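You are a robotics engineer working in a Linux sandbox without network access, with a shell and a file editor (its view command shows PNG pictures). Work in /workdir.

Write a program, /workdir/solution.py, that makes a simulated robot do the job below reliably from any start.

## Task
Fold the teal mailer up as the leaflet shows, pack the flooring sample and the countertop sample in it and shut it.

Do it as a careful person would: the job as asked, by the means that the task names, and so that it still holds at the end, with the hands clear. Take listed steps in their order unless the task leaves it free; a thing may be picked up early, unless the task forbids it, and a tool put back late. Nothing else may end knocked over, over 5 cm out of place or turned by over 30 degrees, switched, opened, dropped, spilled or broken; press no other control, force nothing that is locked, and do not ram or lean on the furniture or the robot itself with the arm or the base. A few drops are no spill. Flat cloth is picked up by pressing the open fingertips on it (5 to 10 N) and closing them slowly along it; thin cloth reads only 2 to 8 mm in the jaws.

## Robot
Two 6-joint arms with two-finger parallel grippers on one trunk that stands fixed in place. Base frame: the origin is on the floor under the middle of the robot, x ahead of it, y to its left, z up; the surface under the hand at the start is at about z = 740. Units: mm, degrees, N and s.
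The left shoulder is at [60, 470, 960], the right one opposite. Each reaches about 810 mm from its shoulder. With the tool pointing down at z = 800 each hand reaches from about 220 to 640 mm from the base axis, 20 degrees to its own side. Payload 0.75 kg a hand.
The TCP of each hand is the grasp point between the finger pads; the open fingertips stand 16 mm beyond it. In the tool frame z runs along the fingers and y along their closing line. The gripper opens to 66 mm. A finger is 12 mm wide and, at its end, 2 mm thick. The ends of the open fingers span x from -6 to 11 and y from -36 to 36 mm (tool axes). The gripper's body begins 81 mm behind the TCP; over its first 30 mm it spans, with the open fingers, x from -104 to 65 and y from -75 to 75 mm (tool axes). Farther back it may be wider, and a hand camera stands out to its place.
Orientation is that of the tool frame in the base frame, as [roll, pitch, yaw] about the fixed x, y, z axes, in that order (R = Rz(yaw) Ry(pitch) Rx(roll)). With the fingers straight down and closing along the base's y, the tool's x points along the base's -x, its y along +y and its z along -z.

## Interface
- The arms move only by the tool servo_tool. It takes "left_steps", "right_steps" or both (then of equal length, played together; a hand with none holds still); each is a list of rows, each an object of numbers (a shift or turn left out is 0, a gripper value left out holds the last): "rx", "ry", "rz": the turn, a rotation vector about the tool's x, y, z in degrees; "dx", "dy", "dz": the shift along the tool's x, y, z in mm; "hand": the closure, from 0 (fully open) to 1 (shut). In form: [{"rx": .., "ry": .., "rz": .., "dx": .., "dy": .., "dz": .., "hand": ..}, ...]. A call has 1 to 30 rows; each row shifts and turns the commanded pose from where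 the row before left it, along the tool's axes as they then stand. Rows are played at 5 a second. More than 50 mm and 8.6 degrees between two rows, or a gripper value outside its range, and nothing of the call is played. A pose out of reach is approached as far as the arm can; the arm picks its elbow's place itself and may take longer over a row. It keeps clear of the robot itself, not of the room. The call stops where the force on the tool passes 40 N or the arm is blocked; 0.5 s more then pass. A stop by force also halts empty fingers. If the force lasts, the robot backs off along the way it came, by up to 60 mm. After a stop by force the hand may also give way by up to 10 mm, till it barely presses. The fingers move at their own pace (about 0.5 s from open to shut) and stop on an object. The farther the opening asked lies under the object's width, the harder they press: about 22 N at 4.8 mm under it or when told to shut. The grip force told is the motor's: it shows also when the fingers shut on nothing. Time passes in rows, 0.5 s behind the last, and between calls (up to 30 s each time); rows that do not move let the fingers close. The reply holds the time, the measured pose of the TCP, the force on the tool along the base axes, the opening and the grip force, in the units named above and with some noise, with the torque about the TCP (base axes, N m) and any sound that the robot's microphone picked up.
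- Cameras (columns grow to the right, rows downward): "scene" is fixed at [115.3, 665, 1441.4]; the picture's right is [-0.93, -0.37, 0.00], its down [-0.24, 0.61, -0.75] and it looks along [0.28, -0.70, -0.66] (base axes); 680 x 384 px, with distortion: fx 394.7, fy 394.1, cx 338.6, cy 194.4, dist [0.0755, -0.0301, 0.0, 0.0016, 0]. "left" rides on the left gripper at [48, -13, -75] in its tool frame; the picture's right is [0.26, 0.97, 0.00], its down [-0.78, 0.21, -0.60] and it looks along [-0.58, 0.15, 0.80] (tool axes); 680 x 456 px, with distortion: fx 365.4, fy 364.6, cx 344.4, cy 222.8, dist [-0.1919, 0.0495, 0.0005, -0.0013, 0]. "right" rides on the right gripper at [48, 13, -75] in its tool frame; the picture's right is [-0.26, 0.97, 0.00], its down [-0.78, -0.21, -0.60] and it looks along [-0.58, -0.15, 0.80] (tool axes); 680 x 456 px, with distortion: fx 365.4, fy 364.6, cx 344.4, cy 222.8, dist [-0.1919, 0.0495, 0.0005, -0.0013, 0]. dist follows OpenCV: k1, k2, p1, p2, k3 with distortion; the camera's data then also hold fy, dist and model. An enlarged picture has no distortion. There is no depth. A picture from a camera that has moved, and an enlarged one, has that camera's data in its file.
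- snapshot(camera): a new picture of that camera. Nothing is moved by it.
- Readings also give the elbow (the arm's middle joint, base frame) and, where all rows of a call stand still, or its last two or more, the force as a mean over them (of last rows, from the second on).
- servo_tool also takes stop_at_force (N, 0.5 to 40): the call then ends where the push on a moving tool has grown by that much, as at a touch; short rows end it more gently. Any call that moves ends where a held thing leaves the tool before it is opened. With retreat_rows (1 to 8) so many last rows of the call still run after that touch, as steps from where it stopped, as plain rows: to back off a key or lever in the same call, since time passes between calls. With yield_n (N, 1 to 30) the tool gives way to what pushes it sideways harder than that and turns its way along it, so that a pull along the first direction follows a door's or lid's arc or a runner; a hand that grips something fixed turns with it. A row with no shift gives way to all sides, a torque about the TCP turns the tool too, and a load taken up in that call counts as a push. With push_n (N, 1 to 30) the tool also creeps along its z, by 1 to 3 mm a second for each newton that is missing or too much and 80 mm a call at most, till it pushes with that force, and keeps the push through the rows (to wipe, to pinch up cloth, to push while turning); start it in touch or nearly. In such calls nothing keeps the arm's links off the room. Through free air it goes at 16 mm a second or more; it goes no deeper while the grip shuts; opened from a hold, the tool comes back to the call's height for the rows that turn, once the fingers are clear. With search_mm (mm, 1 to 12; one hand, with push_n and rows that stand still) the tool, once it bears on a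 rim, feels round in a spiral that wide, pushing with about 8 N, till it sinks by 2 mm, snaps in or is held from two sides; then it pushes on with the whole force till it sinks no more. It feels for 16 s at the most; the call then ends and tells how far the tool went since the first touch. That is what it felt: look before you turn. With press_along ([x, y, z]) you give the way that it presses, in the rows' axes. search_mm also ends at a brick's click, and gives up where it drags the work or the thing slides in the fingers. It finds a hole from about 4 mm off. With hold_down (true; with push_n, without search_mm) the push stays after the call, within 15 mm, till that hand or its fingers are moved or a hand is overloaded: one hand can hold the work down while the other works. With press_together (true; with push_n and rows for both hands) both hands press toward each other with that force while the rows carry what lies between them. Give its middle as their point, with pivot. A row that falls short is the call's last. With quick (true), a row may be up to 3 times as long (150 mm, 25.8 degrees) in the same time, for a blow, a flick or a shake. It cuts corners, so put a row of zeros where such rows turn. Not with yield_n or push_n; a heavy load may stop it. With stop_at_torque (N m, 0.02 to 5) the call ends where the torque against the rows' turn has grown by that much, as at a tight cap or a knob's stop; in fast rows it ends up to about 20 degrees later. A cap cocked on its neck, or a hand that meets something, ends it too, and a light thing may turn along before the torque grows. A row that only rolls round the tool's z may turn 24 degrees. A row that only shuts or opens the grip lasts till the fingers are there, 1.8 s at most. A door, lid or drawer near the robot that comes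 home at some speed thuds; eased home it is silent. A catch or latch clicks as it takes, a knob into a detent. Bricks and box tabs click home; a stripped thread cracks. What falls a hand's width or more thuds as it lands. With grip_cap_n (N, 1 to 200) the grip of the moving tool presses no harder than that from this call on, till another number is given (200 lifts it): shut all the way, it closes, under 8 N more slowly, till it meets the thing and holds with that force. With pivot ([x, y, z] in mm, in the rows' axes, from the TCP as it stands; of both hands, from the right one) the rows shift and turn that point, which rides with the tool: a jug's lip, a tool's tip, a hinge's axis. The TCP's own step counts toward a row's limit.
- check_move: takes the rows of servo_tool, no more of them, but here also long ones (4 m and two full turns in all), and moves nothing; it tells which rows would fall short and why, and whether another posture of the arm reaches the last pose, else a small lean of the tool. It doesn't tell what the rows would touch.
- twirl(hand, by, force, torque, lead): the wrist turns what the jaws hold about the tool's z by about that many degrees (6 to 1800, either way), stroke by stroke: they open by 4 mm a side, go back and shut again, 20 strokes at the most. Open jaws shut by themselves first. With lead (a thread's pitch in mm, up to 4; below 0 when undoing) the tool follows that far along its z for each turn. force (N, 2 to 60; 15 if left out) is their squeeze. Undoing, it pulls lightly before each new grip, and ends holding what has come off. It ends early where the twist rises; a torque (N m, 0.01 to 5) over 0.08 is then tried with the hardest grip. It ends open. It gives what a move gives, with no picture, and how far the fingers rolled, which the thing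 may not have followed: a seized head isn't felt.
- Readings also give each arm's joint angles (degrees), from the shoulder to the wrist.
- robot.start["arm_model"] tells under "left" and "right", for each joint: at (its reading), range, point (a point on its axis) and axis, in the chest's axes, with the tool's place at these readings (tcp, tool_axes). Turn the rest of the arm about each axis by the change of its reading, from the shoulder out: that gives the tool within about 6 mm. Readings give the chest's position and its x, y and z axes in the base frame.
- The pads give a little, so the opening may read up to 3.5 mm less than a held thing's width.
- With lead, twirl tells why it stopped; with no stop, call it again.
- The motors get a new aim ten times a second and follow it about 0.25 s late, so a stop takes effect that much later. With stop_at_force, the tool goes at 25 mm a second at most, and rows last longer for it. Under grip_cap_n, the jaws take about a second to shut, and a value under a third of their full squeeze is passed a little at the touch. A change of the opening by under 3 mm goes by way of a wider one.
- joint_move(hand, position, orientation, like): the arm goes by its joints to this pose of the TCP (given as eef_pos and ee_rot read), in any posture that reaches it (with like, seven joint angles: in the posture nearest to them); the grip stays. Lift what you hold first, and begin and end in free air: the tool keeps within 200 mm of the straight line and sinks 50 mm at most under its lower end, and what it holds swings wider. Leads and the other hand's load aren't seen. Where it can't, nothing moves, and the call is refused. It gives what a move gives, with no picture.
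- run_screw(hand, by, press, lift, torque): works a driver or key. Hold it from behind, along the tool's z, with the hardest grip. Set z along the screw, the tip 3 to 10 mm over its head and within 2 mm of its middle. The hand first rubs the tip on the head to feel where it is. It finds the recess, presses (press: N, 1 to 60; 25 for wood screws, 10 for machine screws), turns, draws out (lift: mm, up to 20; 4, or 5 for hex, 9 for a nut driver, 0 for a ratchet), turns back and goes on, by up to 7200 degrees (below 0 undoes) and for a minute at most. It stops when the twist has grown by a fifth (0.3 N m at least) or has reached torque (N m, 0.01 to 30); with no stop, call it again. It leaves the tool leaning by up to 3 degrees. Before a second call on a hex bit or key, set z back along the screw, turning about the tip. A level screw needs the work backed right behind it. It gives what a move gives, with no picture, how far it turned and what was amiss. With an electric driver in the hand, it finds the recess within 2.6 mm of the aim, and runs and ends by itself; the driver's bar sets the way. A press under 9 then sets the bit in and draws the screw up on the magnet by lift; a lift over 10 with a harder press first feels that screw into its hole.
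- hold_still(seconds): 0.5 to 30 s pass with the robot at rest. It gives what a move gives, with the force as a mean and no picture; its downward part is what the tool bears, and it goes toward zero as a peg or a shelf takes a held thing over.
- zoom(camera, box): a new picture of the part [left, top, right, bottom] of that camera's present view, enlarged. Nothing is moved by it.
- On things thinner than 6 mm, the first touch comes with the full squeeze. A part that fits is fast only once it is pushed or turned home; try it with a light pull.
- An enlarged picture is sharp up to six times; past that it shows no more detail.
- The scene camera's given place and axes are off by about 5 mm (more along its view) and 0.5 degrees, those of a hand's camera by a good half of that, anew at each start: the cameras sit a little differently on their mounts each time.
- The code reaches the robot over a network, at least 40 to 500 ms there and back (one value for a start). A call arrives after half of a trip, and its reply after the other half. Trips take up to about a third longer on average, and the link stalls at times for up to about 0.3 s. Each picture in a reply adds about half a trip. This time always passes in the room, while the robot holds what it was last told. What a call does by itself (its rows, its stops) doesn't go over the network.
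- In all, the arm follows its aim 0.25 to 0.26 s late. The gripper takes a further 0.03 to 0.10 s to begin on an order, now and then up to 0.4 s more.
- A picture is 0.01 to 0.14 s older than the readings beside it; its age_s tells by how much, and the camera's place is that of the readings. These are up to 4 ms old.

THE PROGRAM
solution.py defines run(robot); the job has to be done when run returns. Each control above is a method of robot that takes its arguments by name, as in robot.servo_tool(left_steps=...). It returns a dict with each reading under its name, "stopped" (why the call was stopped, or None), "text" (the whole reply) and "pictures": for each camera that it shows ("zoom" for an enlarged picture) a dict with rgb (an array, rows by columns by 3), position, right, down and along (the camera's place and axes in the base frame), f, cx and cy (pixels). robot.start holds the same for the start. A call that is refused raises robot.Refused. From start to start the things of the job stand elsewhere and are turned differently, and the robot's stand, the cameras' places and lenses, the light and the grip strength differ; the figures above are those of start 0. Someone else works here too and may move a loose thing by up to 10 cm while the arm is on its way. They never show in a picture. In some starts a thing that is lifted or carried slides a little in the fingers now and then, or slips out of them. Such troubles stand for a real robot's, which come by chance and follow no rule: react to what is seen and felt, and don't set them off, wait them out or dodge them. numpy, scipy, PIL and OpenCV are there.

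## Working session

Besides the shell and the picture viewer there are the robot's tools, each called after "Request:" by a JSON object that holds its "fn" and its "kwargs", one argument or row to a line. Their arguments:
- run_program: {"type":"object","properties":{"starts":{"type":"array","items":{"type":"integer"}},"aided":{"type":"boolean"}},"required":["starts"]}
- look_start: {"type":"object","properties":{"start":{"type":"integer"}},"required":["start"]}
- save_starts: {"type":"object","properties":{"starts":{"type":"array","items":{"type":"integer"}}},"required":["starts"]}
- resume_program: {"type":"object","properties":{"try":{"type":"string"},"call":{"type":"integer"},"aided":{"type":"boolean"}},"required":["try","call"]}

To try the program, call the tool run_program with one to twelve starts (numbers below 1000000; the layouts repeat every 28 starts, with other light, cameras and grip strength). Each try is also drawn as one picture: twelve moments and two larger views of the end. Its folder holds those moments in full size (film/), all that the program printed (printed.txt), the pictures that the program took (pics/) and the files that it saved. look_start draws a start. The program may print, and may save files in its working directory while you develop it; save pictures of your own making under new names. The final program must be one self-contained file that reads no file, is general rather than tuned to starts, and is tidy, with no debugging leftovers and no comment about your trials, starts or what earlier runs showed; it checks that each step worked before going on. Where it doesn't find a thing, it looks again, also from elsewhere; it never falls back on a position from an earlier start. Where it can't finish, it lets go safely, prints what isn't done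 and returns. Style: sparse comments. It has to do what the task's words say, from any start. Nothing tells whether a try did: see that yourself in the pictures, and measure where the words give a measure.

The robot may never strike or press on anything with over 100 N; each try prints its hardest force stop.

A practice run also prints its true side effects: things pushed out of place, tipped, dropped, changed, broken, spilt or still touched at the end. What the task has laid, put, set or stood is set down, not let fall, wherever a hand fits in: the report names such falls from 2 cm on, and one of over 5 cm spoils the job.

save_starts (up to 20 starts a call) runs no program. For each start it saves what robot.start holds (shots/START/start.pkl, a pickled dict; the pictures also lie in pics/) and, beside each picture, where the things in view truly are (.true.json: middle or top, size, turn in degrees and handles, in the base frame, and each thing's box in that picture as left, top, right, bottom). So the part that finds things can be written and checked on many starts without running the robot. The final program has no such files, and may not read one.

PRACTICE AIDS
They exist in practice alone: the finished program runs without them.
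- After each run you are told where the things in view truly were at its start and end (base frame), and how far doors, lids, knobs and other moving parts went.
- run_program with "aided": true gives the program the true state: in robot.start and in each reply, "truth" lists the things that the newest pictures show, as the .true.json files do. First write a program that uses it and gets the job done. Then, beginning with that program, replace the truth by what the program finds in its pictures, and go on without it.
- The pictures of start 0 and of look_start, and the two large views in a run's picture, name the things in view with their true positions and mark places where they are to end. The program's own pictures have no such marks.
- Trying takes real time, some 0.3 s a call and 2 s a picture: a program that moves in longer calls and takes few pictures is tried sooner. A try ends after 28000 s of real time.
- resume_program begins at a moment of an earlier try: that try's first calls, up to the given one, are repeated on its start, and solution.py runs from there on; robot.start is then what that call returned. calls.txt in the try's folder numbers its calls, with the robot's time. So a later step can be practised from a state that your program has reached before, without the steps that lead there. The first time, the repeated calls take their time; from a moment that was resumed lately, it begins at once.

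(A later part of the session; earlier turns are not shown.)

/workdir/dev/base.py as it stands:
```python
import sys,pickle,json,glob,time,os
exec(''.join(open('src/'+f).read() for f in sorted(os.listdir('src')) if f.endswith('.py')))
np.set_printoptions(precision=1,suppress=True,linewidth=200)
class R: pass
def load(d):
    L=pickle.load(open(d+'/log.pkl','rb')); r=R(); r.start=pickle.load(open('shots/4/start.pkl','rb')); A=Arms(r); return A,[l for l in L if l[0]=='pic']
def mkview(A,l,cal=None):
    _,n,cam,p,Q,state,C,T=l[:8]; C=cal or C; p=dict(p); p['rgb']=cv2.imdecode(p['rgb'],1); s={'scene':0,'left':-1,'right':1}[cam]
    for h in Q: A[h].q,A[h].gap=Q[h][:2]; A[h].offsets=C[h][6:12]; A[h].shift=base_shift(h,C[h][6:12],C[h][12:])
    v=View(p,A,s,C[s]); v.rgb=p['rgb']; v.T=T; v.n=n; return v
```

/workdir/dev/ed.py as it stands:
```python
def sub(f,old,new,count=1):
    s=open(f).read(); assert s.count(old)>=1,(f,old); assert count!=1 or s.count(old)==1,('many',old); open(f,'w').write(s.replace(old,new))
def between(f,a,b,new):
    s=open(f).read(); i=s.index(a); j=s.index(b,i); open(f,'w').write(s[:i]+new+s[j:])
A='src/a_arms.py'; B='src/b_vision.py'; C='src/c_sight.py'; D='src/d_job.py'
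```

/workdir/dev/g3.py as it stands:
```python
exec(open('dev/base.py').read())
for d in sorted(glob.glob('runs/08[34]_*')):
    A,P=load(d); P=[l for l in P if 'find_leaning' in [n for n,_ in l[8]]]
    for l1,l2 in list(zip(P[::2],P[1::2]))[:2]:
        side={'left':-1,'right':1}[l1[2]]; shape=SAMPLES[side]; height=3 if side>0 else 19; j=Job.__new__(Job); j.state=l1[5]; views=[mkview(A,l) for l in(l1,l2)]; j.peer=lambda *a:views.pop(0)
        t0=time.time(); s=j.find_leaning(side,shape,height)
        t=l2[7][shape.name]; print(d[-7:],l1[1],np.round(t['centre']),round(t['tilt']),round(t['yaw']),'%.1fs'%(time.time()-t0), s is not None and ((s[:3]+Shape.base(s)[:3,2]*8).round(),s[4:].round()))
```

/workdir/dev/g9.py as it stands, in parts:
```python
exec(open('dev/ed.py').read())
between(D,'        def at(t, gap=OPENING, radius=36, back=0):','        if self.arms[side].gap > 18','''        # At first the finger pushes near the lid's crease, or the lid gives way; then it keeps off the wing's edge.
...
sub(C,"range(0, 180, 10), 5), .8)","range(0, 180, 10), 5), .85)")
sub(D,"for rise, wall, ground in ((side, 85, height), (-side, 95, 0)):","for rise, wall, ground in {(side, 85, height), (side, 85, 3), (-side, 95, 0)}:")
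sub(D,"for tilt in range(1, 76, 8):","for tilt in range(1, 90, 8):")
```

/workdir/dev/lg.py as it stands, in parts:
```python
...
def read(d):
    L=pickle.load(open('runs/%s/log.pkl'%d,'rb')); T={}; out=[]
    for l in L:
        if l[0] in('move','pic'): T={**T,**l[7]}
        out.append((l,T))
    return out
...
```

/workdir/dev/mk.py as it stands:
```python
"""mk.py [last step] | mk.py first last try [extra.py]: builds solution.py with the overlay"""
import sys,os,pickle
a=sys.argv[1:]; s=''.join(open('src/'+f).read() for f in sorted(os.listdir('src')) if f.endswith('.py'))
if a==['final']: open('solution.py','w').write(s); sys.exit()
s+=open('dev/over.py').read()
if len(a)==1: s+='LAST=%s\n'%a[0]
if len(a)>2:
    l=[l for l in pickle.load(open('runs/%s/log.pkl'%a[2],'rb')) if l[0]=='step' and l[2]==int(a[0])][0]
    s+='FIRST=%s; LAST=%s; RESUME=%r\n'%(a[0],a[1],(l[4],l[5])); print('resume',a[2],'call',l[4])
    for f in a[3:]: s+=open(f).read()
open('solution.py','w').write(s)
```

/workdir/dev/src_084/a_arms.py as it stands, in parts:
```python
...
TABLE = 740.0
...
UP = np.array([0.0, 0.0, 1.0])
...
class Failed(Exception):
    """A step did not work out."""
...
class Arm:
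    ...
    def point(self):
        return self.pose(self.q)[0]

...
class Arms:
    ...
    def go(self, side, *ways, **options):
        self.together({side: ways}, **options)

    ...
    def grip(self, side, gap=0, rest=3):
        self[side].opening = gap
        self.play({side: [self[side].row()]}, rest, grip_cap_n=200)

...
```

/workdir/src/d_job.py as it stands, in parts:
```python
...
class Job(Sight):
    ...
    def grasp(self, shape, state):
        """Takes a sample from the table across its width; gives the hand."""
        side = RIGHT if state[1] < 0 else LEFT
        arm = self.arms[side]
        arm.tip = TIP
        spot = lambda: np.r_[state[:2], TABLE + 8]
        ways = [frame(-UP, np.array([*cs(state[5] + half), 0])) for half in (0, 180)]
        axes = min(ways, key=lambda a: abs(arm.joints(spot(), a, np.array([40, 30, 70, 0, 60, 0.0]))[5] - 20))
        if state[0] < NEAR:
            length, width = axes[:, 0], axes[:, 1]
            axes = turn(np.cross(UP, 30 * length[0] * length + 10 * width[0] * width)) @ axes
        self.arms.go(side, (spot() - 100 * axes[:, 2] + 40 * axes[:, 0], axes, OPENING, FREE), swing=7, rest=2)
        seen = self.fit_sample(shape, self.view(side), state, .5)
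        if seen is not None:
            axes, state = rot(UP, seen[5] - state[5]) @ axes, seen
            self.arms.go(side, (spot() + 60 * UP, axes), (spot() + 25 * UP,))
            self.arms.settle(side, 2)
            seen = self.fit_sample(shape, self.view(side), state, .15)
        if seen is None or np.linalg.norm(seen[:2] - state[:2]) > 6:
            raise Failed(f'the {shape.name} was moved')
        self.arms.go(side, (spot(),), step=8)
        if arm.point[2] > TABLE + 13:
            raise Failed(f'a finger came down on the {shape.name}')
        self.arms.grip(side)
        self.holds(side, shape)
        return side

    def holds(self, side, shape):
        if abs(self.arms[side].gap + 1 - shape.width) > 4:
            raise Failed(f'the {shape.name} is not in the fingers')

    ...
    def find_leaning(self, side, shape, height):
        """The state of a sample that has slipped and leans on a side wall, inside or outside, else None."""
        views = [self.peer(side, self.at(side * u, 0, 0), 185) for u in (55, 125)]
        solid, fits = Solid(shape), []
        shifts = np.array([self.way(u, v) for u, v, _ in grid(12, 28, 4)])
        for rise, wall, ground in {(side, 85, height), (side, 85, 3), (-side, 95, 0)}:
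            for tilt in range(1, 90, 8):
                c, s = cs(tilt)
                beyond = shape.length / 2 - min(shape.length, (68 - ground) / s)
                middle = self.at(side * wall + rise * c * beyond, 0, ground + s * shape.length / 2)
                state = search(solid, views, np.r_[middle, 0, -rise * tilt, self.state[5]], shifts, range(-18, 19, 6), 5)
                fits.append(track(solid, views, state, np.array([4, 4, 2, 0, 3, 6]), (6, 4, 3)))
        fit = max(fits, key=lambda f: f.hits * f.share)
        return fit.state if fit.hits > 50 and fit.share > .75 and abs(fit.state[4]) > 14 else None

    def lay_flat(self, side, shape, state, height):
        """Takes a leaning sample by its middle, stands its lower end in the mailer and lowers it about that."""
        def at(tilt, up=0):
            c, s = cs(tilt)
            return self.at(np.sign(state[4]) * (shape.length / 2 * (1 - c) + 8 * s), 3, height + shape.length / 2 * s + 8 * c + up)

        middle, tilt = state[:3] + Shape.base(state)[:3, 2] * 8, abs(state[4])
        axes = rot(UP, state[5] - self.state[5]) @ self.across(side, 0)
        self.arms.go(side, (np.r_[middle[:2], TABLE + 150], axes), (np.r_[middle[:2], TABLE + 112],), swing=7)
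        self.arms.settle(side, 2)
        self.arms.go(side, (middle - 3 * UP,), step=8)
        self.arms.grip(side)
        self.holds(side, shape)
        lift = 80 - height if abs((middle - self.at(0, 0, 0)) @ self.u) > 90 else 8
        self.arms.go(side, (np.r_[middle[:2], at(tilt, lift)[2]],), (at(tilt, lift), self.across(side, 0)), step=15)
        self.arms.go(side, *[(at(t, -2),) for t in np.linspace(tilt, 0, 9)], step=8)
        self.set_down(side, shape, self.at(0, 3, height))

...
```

View /workdir/dev/t.png

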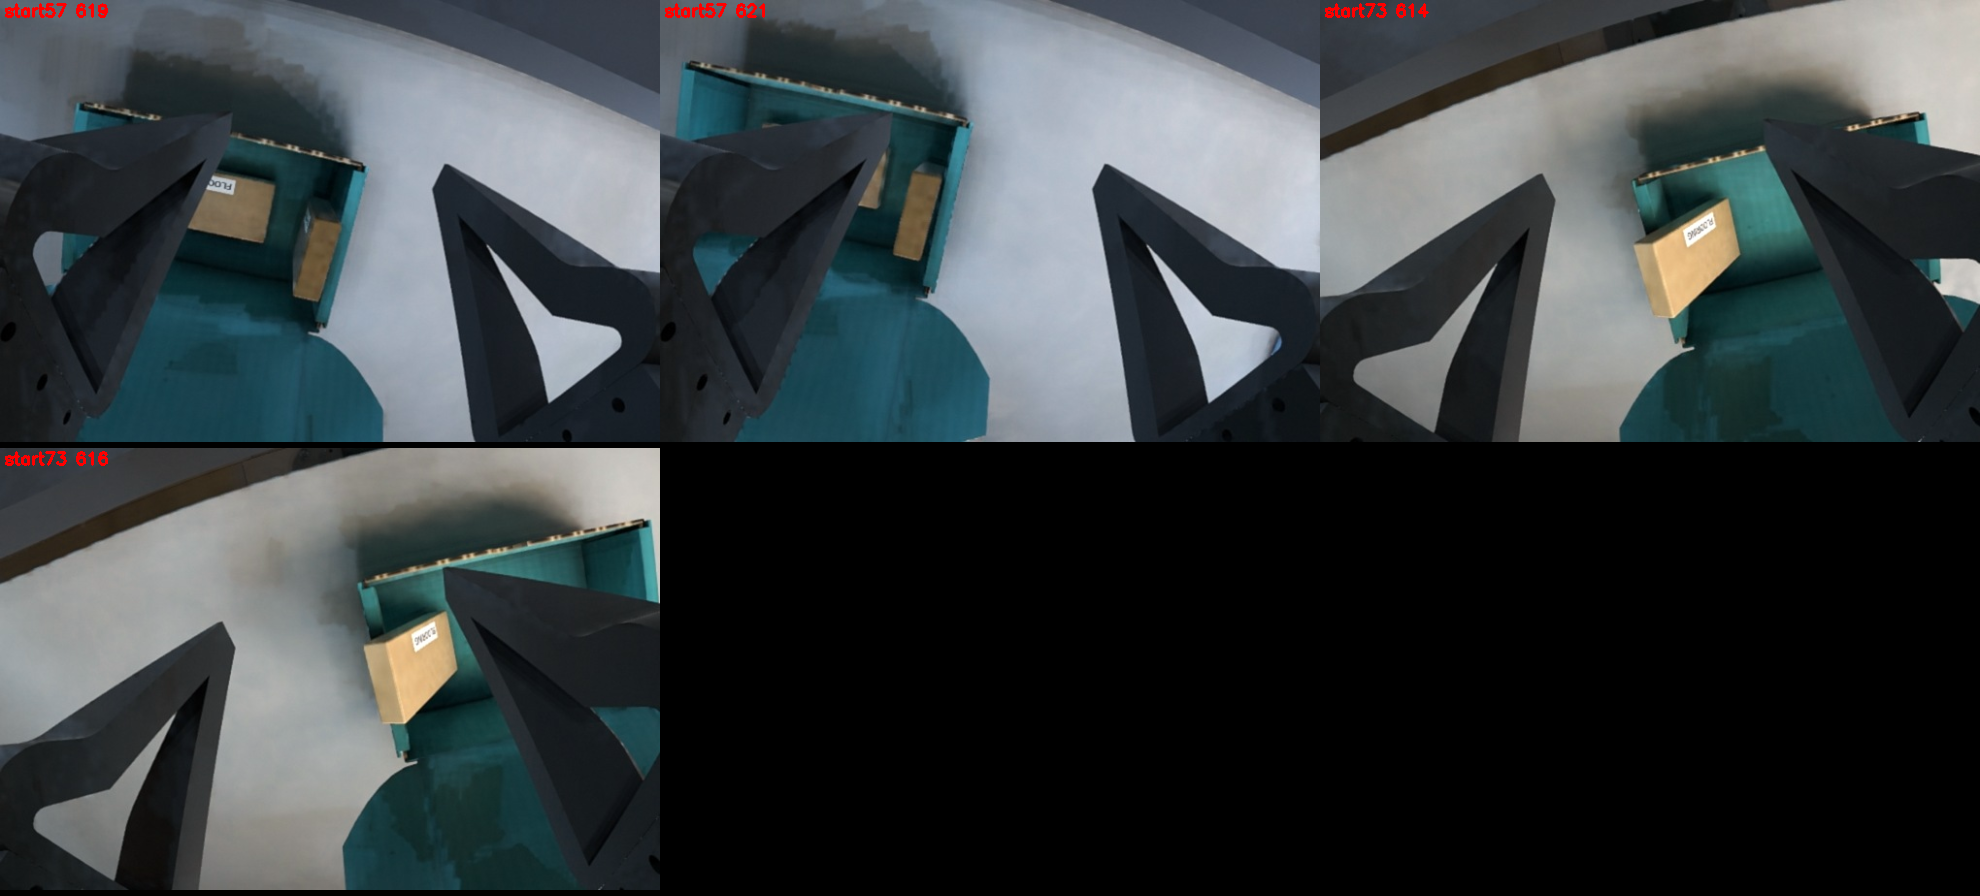

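```bash
cd /workdir; cat > dev/g10.py <<'E'
exec(open('dev/ed.py').read())
sub(D,"for rise, wall, ground in {(side, 85, height), (side, 85, 3), (-side, 95, 0)}:","for rise, wall, ground in ((side, 85, height), (-side, 95, 0)):")
sub(D,"for tilt in range(1, 90, 8):","for tilt in range(1, 76, 8):")
sub(D,"shifts, range(-18, 19, 6), 5)","shifts, (0,), 5)")
sub(D,"np.array([4, 4, 2, 0, 3, 6]), (6, 4, 3)","np.array([4, 4, 2, 0, 3, 2]), (6, 4, 3)")
sub(D,'''        self.arms.go(side, (spot(),), step=8)
        if arm.point[2] > TABLE + 13:
            raise Failed(f'a finger came down on the {shape.name}')
        self.arms.grip(side)
        self.holds(side, shape)
        return side
''','''        self.close_on(side, shape, spot())
        return side

    def close_on(self, side, shape, point):
        self.arms.go(side, (point,), step=8)
        if self.arms[side].point[2] > point[2] + 5:
            raise Failed(f'a finger came down on the {shape.name}')
        self.arms.grip(side)
        self.holds(side, shape)
''')
sub(D,'''        self.arms.go(side, (middle - 3 * UP,), step=8)
        self.arms.grip(side)
        self.holds(side, shape)
''','''        self.close_on(side, shape, middle - 3 * UP)
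''')
E
python3 dev/g10.py; python3 dev/g3.py; python3 dev/mk.py && python3 dev/dry2.py | tail -6; python3 dev/lg.py '084_*' e | grep -v -e '->' -e click -e 'sample>grasp' -e '_sample>peer' -e 'e_room' -e '!!' -e 'wing' | head -50
```

```text
start31 657 [336. 137. 748.] 0 91 0.9s False
start33 681 [360. 149. 748.] 0 90 0.5s False
start37 644 [341. 114. 782.] 67 -90 0.5s (array([341., 112., 780.]), array([-68., -92.]))
start37 727 [341. 114. 782.] 67 -90 0.5s (array([342., 110., 782.]), array([-70., -93.]))
start52 594 [347. -67. 792.] 67 90 0.9s (array([349., -70., 790.]), array([-68., -92.]))
start54 632 [368. 124. 780.] 55 -90 0.8s (array([366., 124., 778.]), array([-56., -92.]))
start55 647 [336.  38. 767.] 180 89 0.9s False
start67 611 [338. -63. 790.] 61 -89 0.9s (array([341., -61., 788.]), array([-61., -90.]))
start68 660 [330.  50. 791.] 36 -90 0.9s (array([331.,  49., 788.]), array([ 33., -90.]))
start68 741 [331.  49. 791.] 35 -89 0.8s (array([332.,  50., 791.]), array([ 41., -89.]))
start74 608 [345.  33. 767.] 0 90 0.8s False
start57 619 [341.  72. 785.] 90 97 0.9s False
start57 704 [341.  72. 785.] 90 -146 0.8s False
start62 727 [346. -59. 789.] 57 90 0.8s (array([345., -61., 792.]), array([-60., -92.]))
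start73 614 [343. -69. 790.] 60 -89 0.8s (array([342., -63., 787.]), array([-61., -90.]))
start73 629 [314. -97. 789.] 56 -74 0.8s (array([312., -92., 785.]), array([-56., -74.]))
start76 651 [321. 117. 782.] 65 -89 0.8s (array([322., 113., 780.]), array([-66., -91.]))
start81 666 [348. 111. 782.] 62 -90 0.4s (array([348., 115., 780.]), array([-64., -93.]))
packing the samples ..404 77s 
tuck flap ..419 50s 
right wing ..430 40s 
left wing ..441 40s 
shutting the lid ..479 87s 
real 8 t 1090
== 084_start56
   301 fold_front>fold>look -0.5,-2.3,0.8 hits 226 0.77 f 120/6
   373 fold_front>stands>look -0.4,-1.0,0.3 hits 422 0.92 Rfe 3/-32 Lfe -0/-32
   377 d_upright>still_there>look -0.3,-1.0,0.2 hits 361 0.91 Rfe 3/-32 Lfe 0/-32
   390 front_ear>bring>slide>look -0.1,0.1,0.4 hits 436 0.94 Rfe 3/-32 Lfe -1/-32
   394 old_front>still_there>look 0.1,-0.3,0.5 hits 347 0.89 Rfe 3/-32 Lfe -2/-32
   408 fold_front_ear>look 0.3,0.0,0.4 hits 440 0.96 Lfe -1/-32
   412 old_front>still_there>look -0.2,0.6,0.4 hits 326 0.93 Lfe -1/-32
   590 old_side>look_at_side>look -0.3,0.9,0.6 hits 307 0.95 Rfe 100/90 Rbe 100/90
   664 old_side>look_at_side>look -1.1,-0.9,0.8 hits 275 0.95 Lfe 100/90
== 084_start57
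   285 fold_front>stands>look -0.9,-0.4,1.0 hits 455 0.92 Rfe 2/-20 Lfe 2/-20
   289 d_upright>still_there>look -0.9,-0.4,1.0 hits 361 0.98 Rfe 2/-20 Lfe 2/-20
   299 front_ear>bring>slide>look -0.4,-0.1,1.0 hits 471 0.96 Rfe 2/-20 Lfe -0/-20
   303 old_front>still_there>look -0.6,0.0,0.9 hits 409 0.94 Rfe 2/-20 Lfe -2/-20
   317 fold_front_ear>look -0.5,-0.3,0.2 hits 475 0.96 Lfe -2/-20
   321 old_front>still_there>look -0.1,0.0,0.2 hits 395 0.96 Lfe -2/-20
   490 old_side>look_at_side>look 0.2,1.1,1.0 hits 318 0.91 Rfe 100/90 Rbe 101/90
   565 old_side>look_at_side>look 0.1,0.4,0.6 hits 209 0.92 Lfe 100/90
== 084_start58
   361 fold_front>stands>look 0.6,-0.9,-0.1 hits 485 0.92 Rfe -2/-30 Lfe 4/-30
   365 d_upright>still_there>look 0.7,-0.8,-0.0 hits 353 0.94 Rfe -2/-30 Lfe 4/-30
   375 front_ear>bring>slide>look 0.2,-0.7,-0.5 hits 521 0.95 Rfe -2/-30 Lfe 4/-30
   379 old_front>still_there>look 0.3,-0.9,-0.6 hits 361 0.82 Rfe -2/-30 Lfe 4/-30
   393 fold_front_ear>look -0.5,-1.7,-0.3 hits 512 0.94 Lfe 4/-30
   397 old_front>still_there>look -0.4,-0.6,-0.4 hits 354 0.96 Lfe 4/-30
   575 old_side>look_at_side>look 0.6,-0.9,-0.1 hits 234 0.96 Rfe 101/90 Rbe 101/90
   645 old_side>look_at_side>look -0.1,-1.0,-1.0 hits 288 0.96 Lfe 100/90
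== 084_start60
   282 fold_front>fold  stopped in row 16 (left hand): the force on the tool passed 
   292 fold_front>look -0.3,-0.4,0.2 hits 531 0.93 f 120/83
   332 fold_front>stands>look 0.2,-0.7,0.5 hits 499 0.93 Rfe -2/-21 Lfe -5/-21
   336 d_upright>still_there>look 0.4,-1.2,0.4 hits 360 0.93 Rfe -2/-21 Lfe -5/-21
   349 front_ear>bring>slide>look -0.2,0.1,0.4 hits 551 0.94 Rfe -2/-21 Lfe -5/-21
   353 old_front>still_there>look -0.1,-0.4,0.3 hits 424 0.94 Rfe -1/-21 Lfe -5/-21
   366 fold_front_ear>look -0.2,-0.0,0.6 hits 554 0.97 Lfe -7/-21
   370 old_front>still_there>look -0.2,1.0,0.5 hits 369 0.95 Lfe -8/-21
   540 old_side>look_at_side>look 0.8,-0.7,0.5 hits 235 0.91 Rfe 101/90 Rbe 101/90
   615 old_side>look_at_side>look 1.6,-0.3,0.2 hits 275 0.96 Lfe 100/90
   777 t>is_shut>look_at_lid>look -0.3,-0.8,0.2 hits 470 0.99 l 103/92
== 084_start62
   410 fold_front>stands>look -0.7,-0.4,0.5 hits 403 0.94 Rfe -2/-20 Lfe -1/-20
   414 d_upright>still_there>look -0.6,-1.2,0.4 hits 356 0.93 Rfe -2/-20 Lfe -1/-20
   427 front_ear>bring>slide>look -1.4,-0.3,0.6 hits 396 0.95 Rfe -5/-20 Lfe -1/-20
   431 old_front>still_there>look -1.1,-0.7,0.6 hits 373 0.98 Rfe -5/-20 Lfe -1/-20
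   445 fold_front_ear>look -0.9,-0.5,0.1 hits 389 0.95 Lfe -1/-20
   449 old_front>still_there>look -1.1,0.3,0.1 hits 289 0.98 Lfe -2/-20
   629 old_side>look_at_side>look -0.9,0.1,0.5 hits 311 0.93 Rfe 101/90 Rbe 101/90
   694 old_side>look_at_side>look -1.0,0.0,0.2 hits 275 0.94 Lfe 101/90
   794 tuck>done>look_at_lid>look 1.8,3.1,1.0 hits 355 0.83Exception ignored on flushing sys.stdout:
BrokenPipeError: [Errno 32] Broken pipe
```

```bash
cd /workdir && ls && ls dev | head -100 && wc -l src/*.py solution.py
```

```text
dev
pics
runs
shots
solution.py
src
start0
CAL.pkl
D4.pkl
D77.pkl
SV.pkl
a1.py
a2.py
a3.py
a4.py
a5.py
a6.py
a7.py
a8.py
a9.py
b1.py
b2.py
b3.py
base.py
blank.png
c1.py
c2.py
c3.py
c4.py
c5.py
dry.py
dry2.py
dry3.py
e1.py
e10.py
e11.py
e12.py
e13.py
e2.py
e3.py
e4.py
e5.py
e5b.py
e6.py
e7.py
e8.py
e9.py
ed.py
g1.py
g10.py
g2.py
g3.py
g4.py
g5.py
g6.pkl
g6.py
g7.py
g8.py
g9.py
geo.py
h1.py
h2.py
k1.py
k2.py
k3.py
k4.py
lg.py
lib0.py
lib1.py
lib2.py
lp.py
mk.py
mont.py
ov.py
ov0.png
ov1.png
over.py
p1.py
pv.py
q.py
s1.py
s2.py
s3.py
s4.py
s5.py
s6.py
s9.py
sol_081.py
src_081
src_082
src_083
src_084
t.png
t1.png
t1.py
v1.py
v10.py
v11.py
v2.py
v3.py
v4.py
v5.py
v6.py
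v7.py
v8.py
v9.py
vp.py
   366 src/a_arms.py
   279 src/b_vision.py
   202 src/c_sight.py
   891 src/d_job.py
  1800 solution.py
  3538 total
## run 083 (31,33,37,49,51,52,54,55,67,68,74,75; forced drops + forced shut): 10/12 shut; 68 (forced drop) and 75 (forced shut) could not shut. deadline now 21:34
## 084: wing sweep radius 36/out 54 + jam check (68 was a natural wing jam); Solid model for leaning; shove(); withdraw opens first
```

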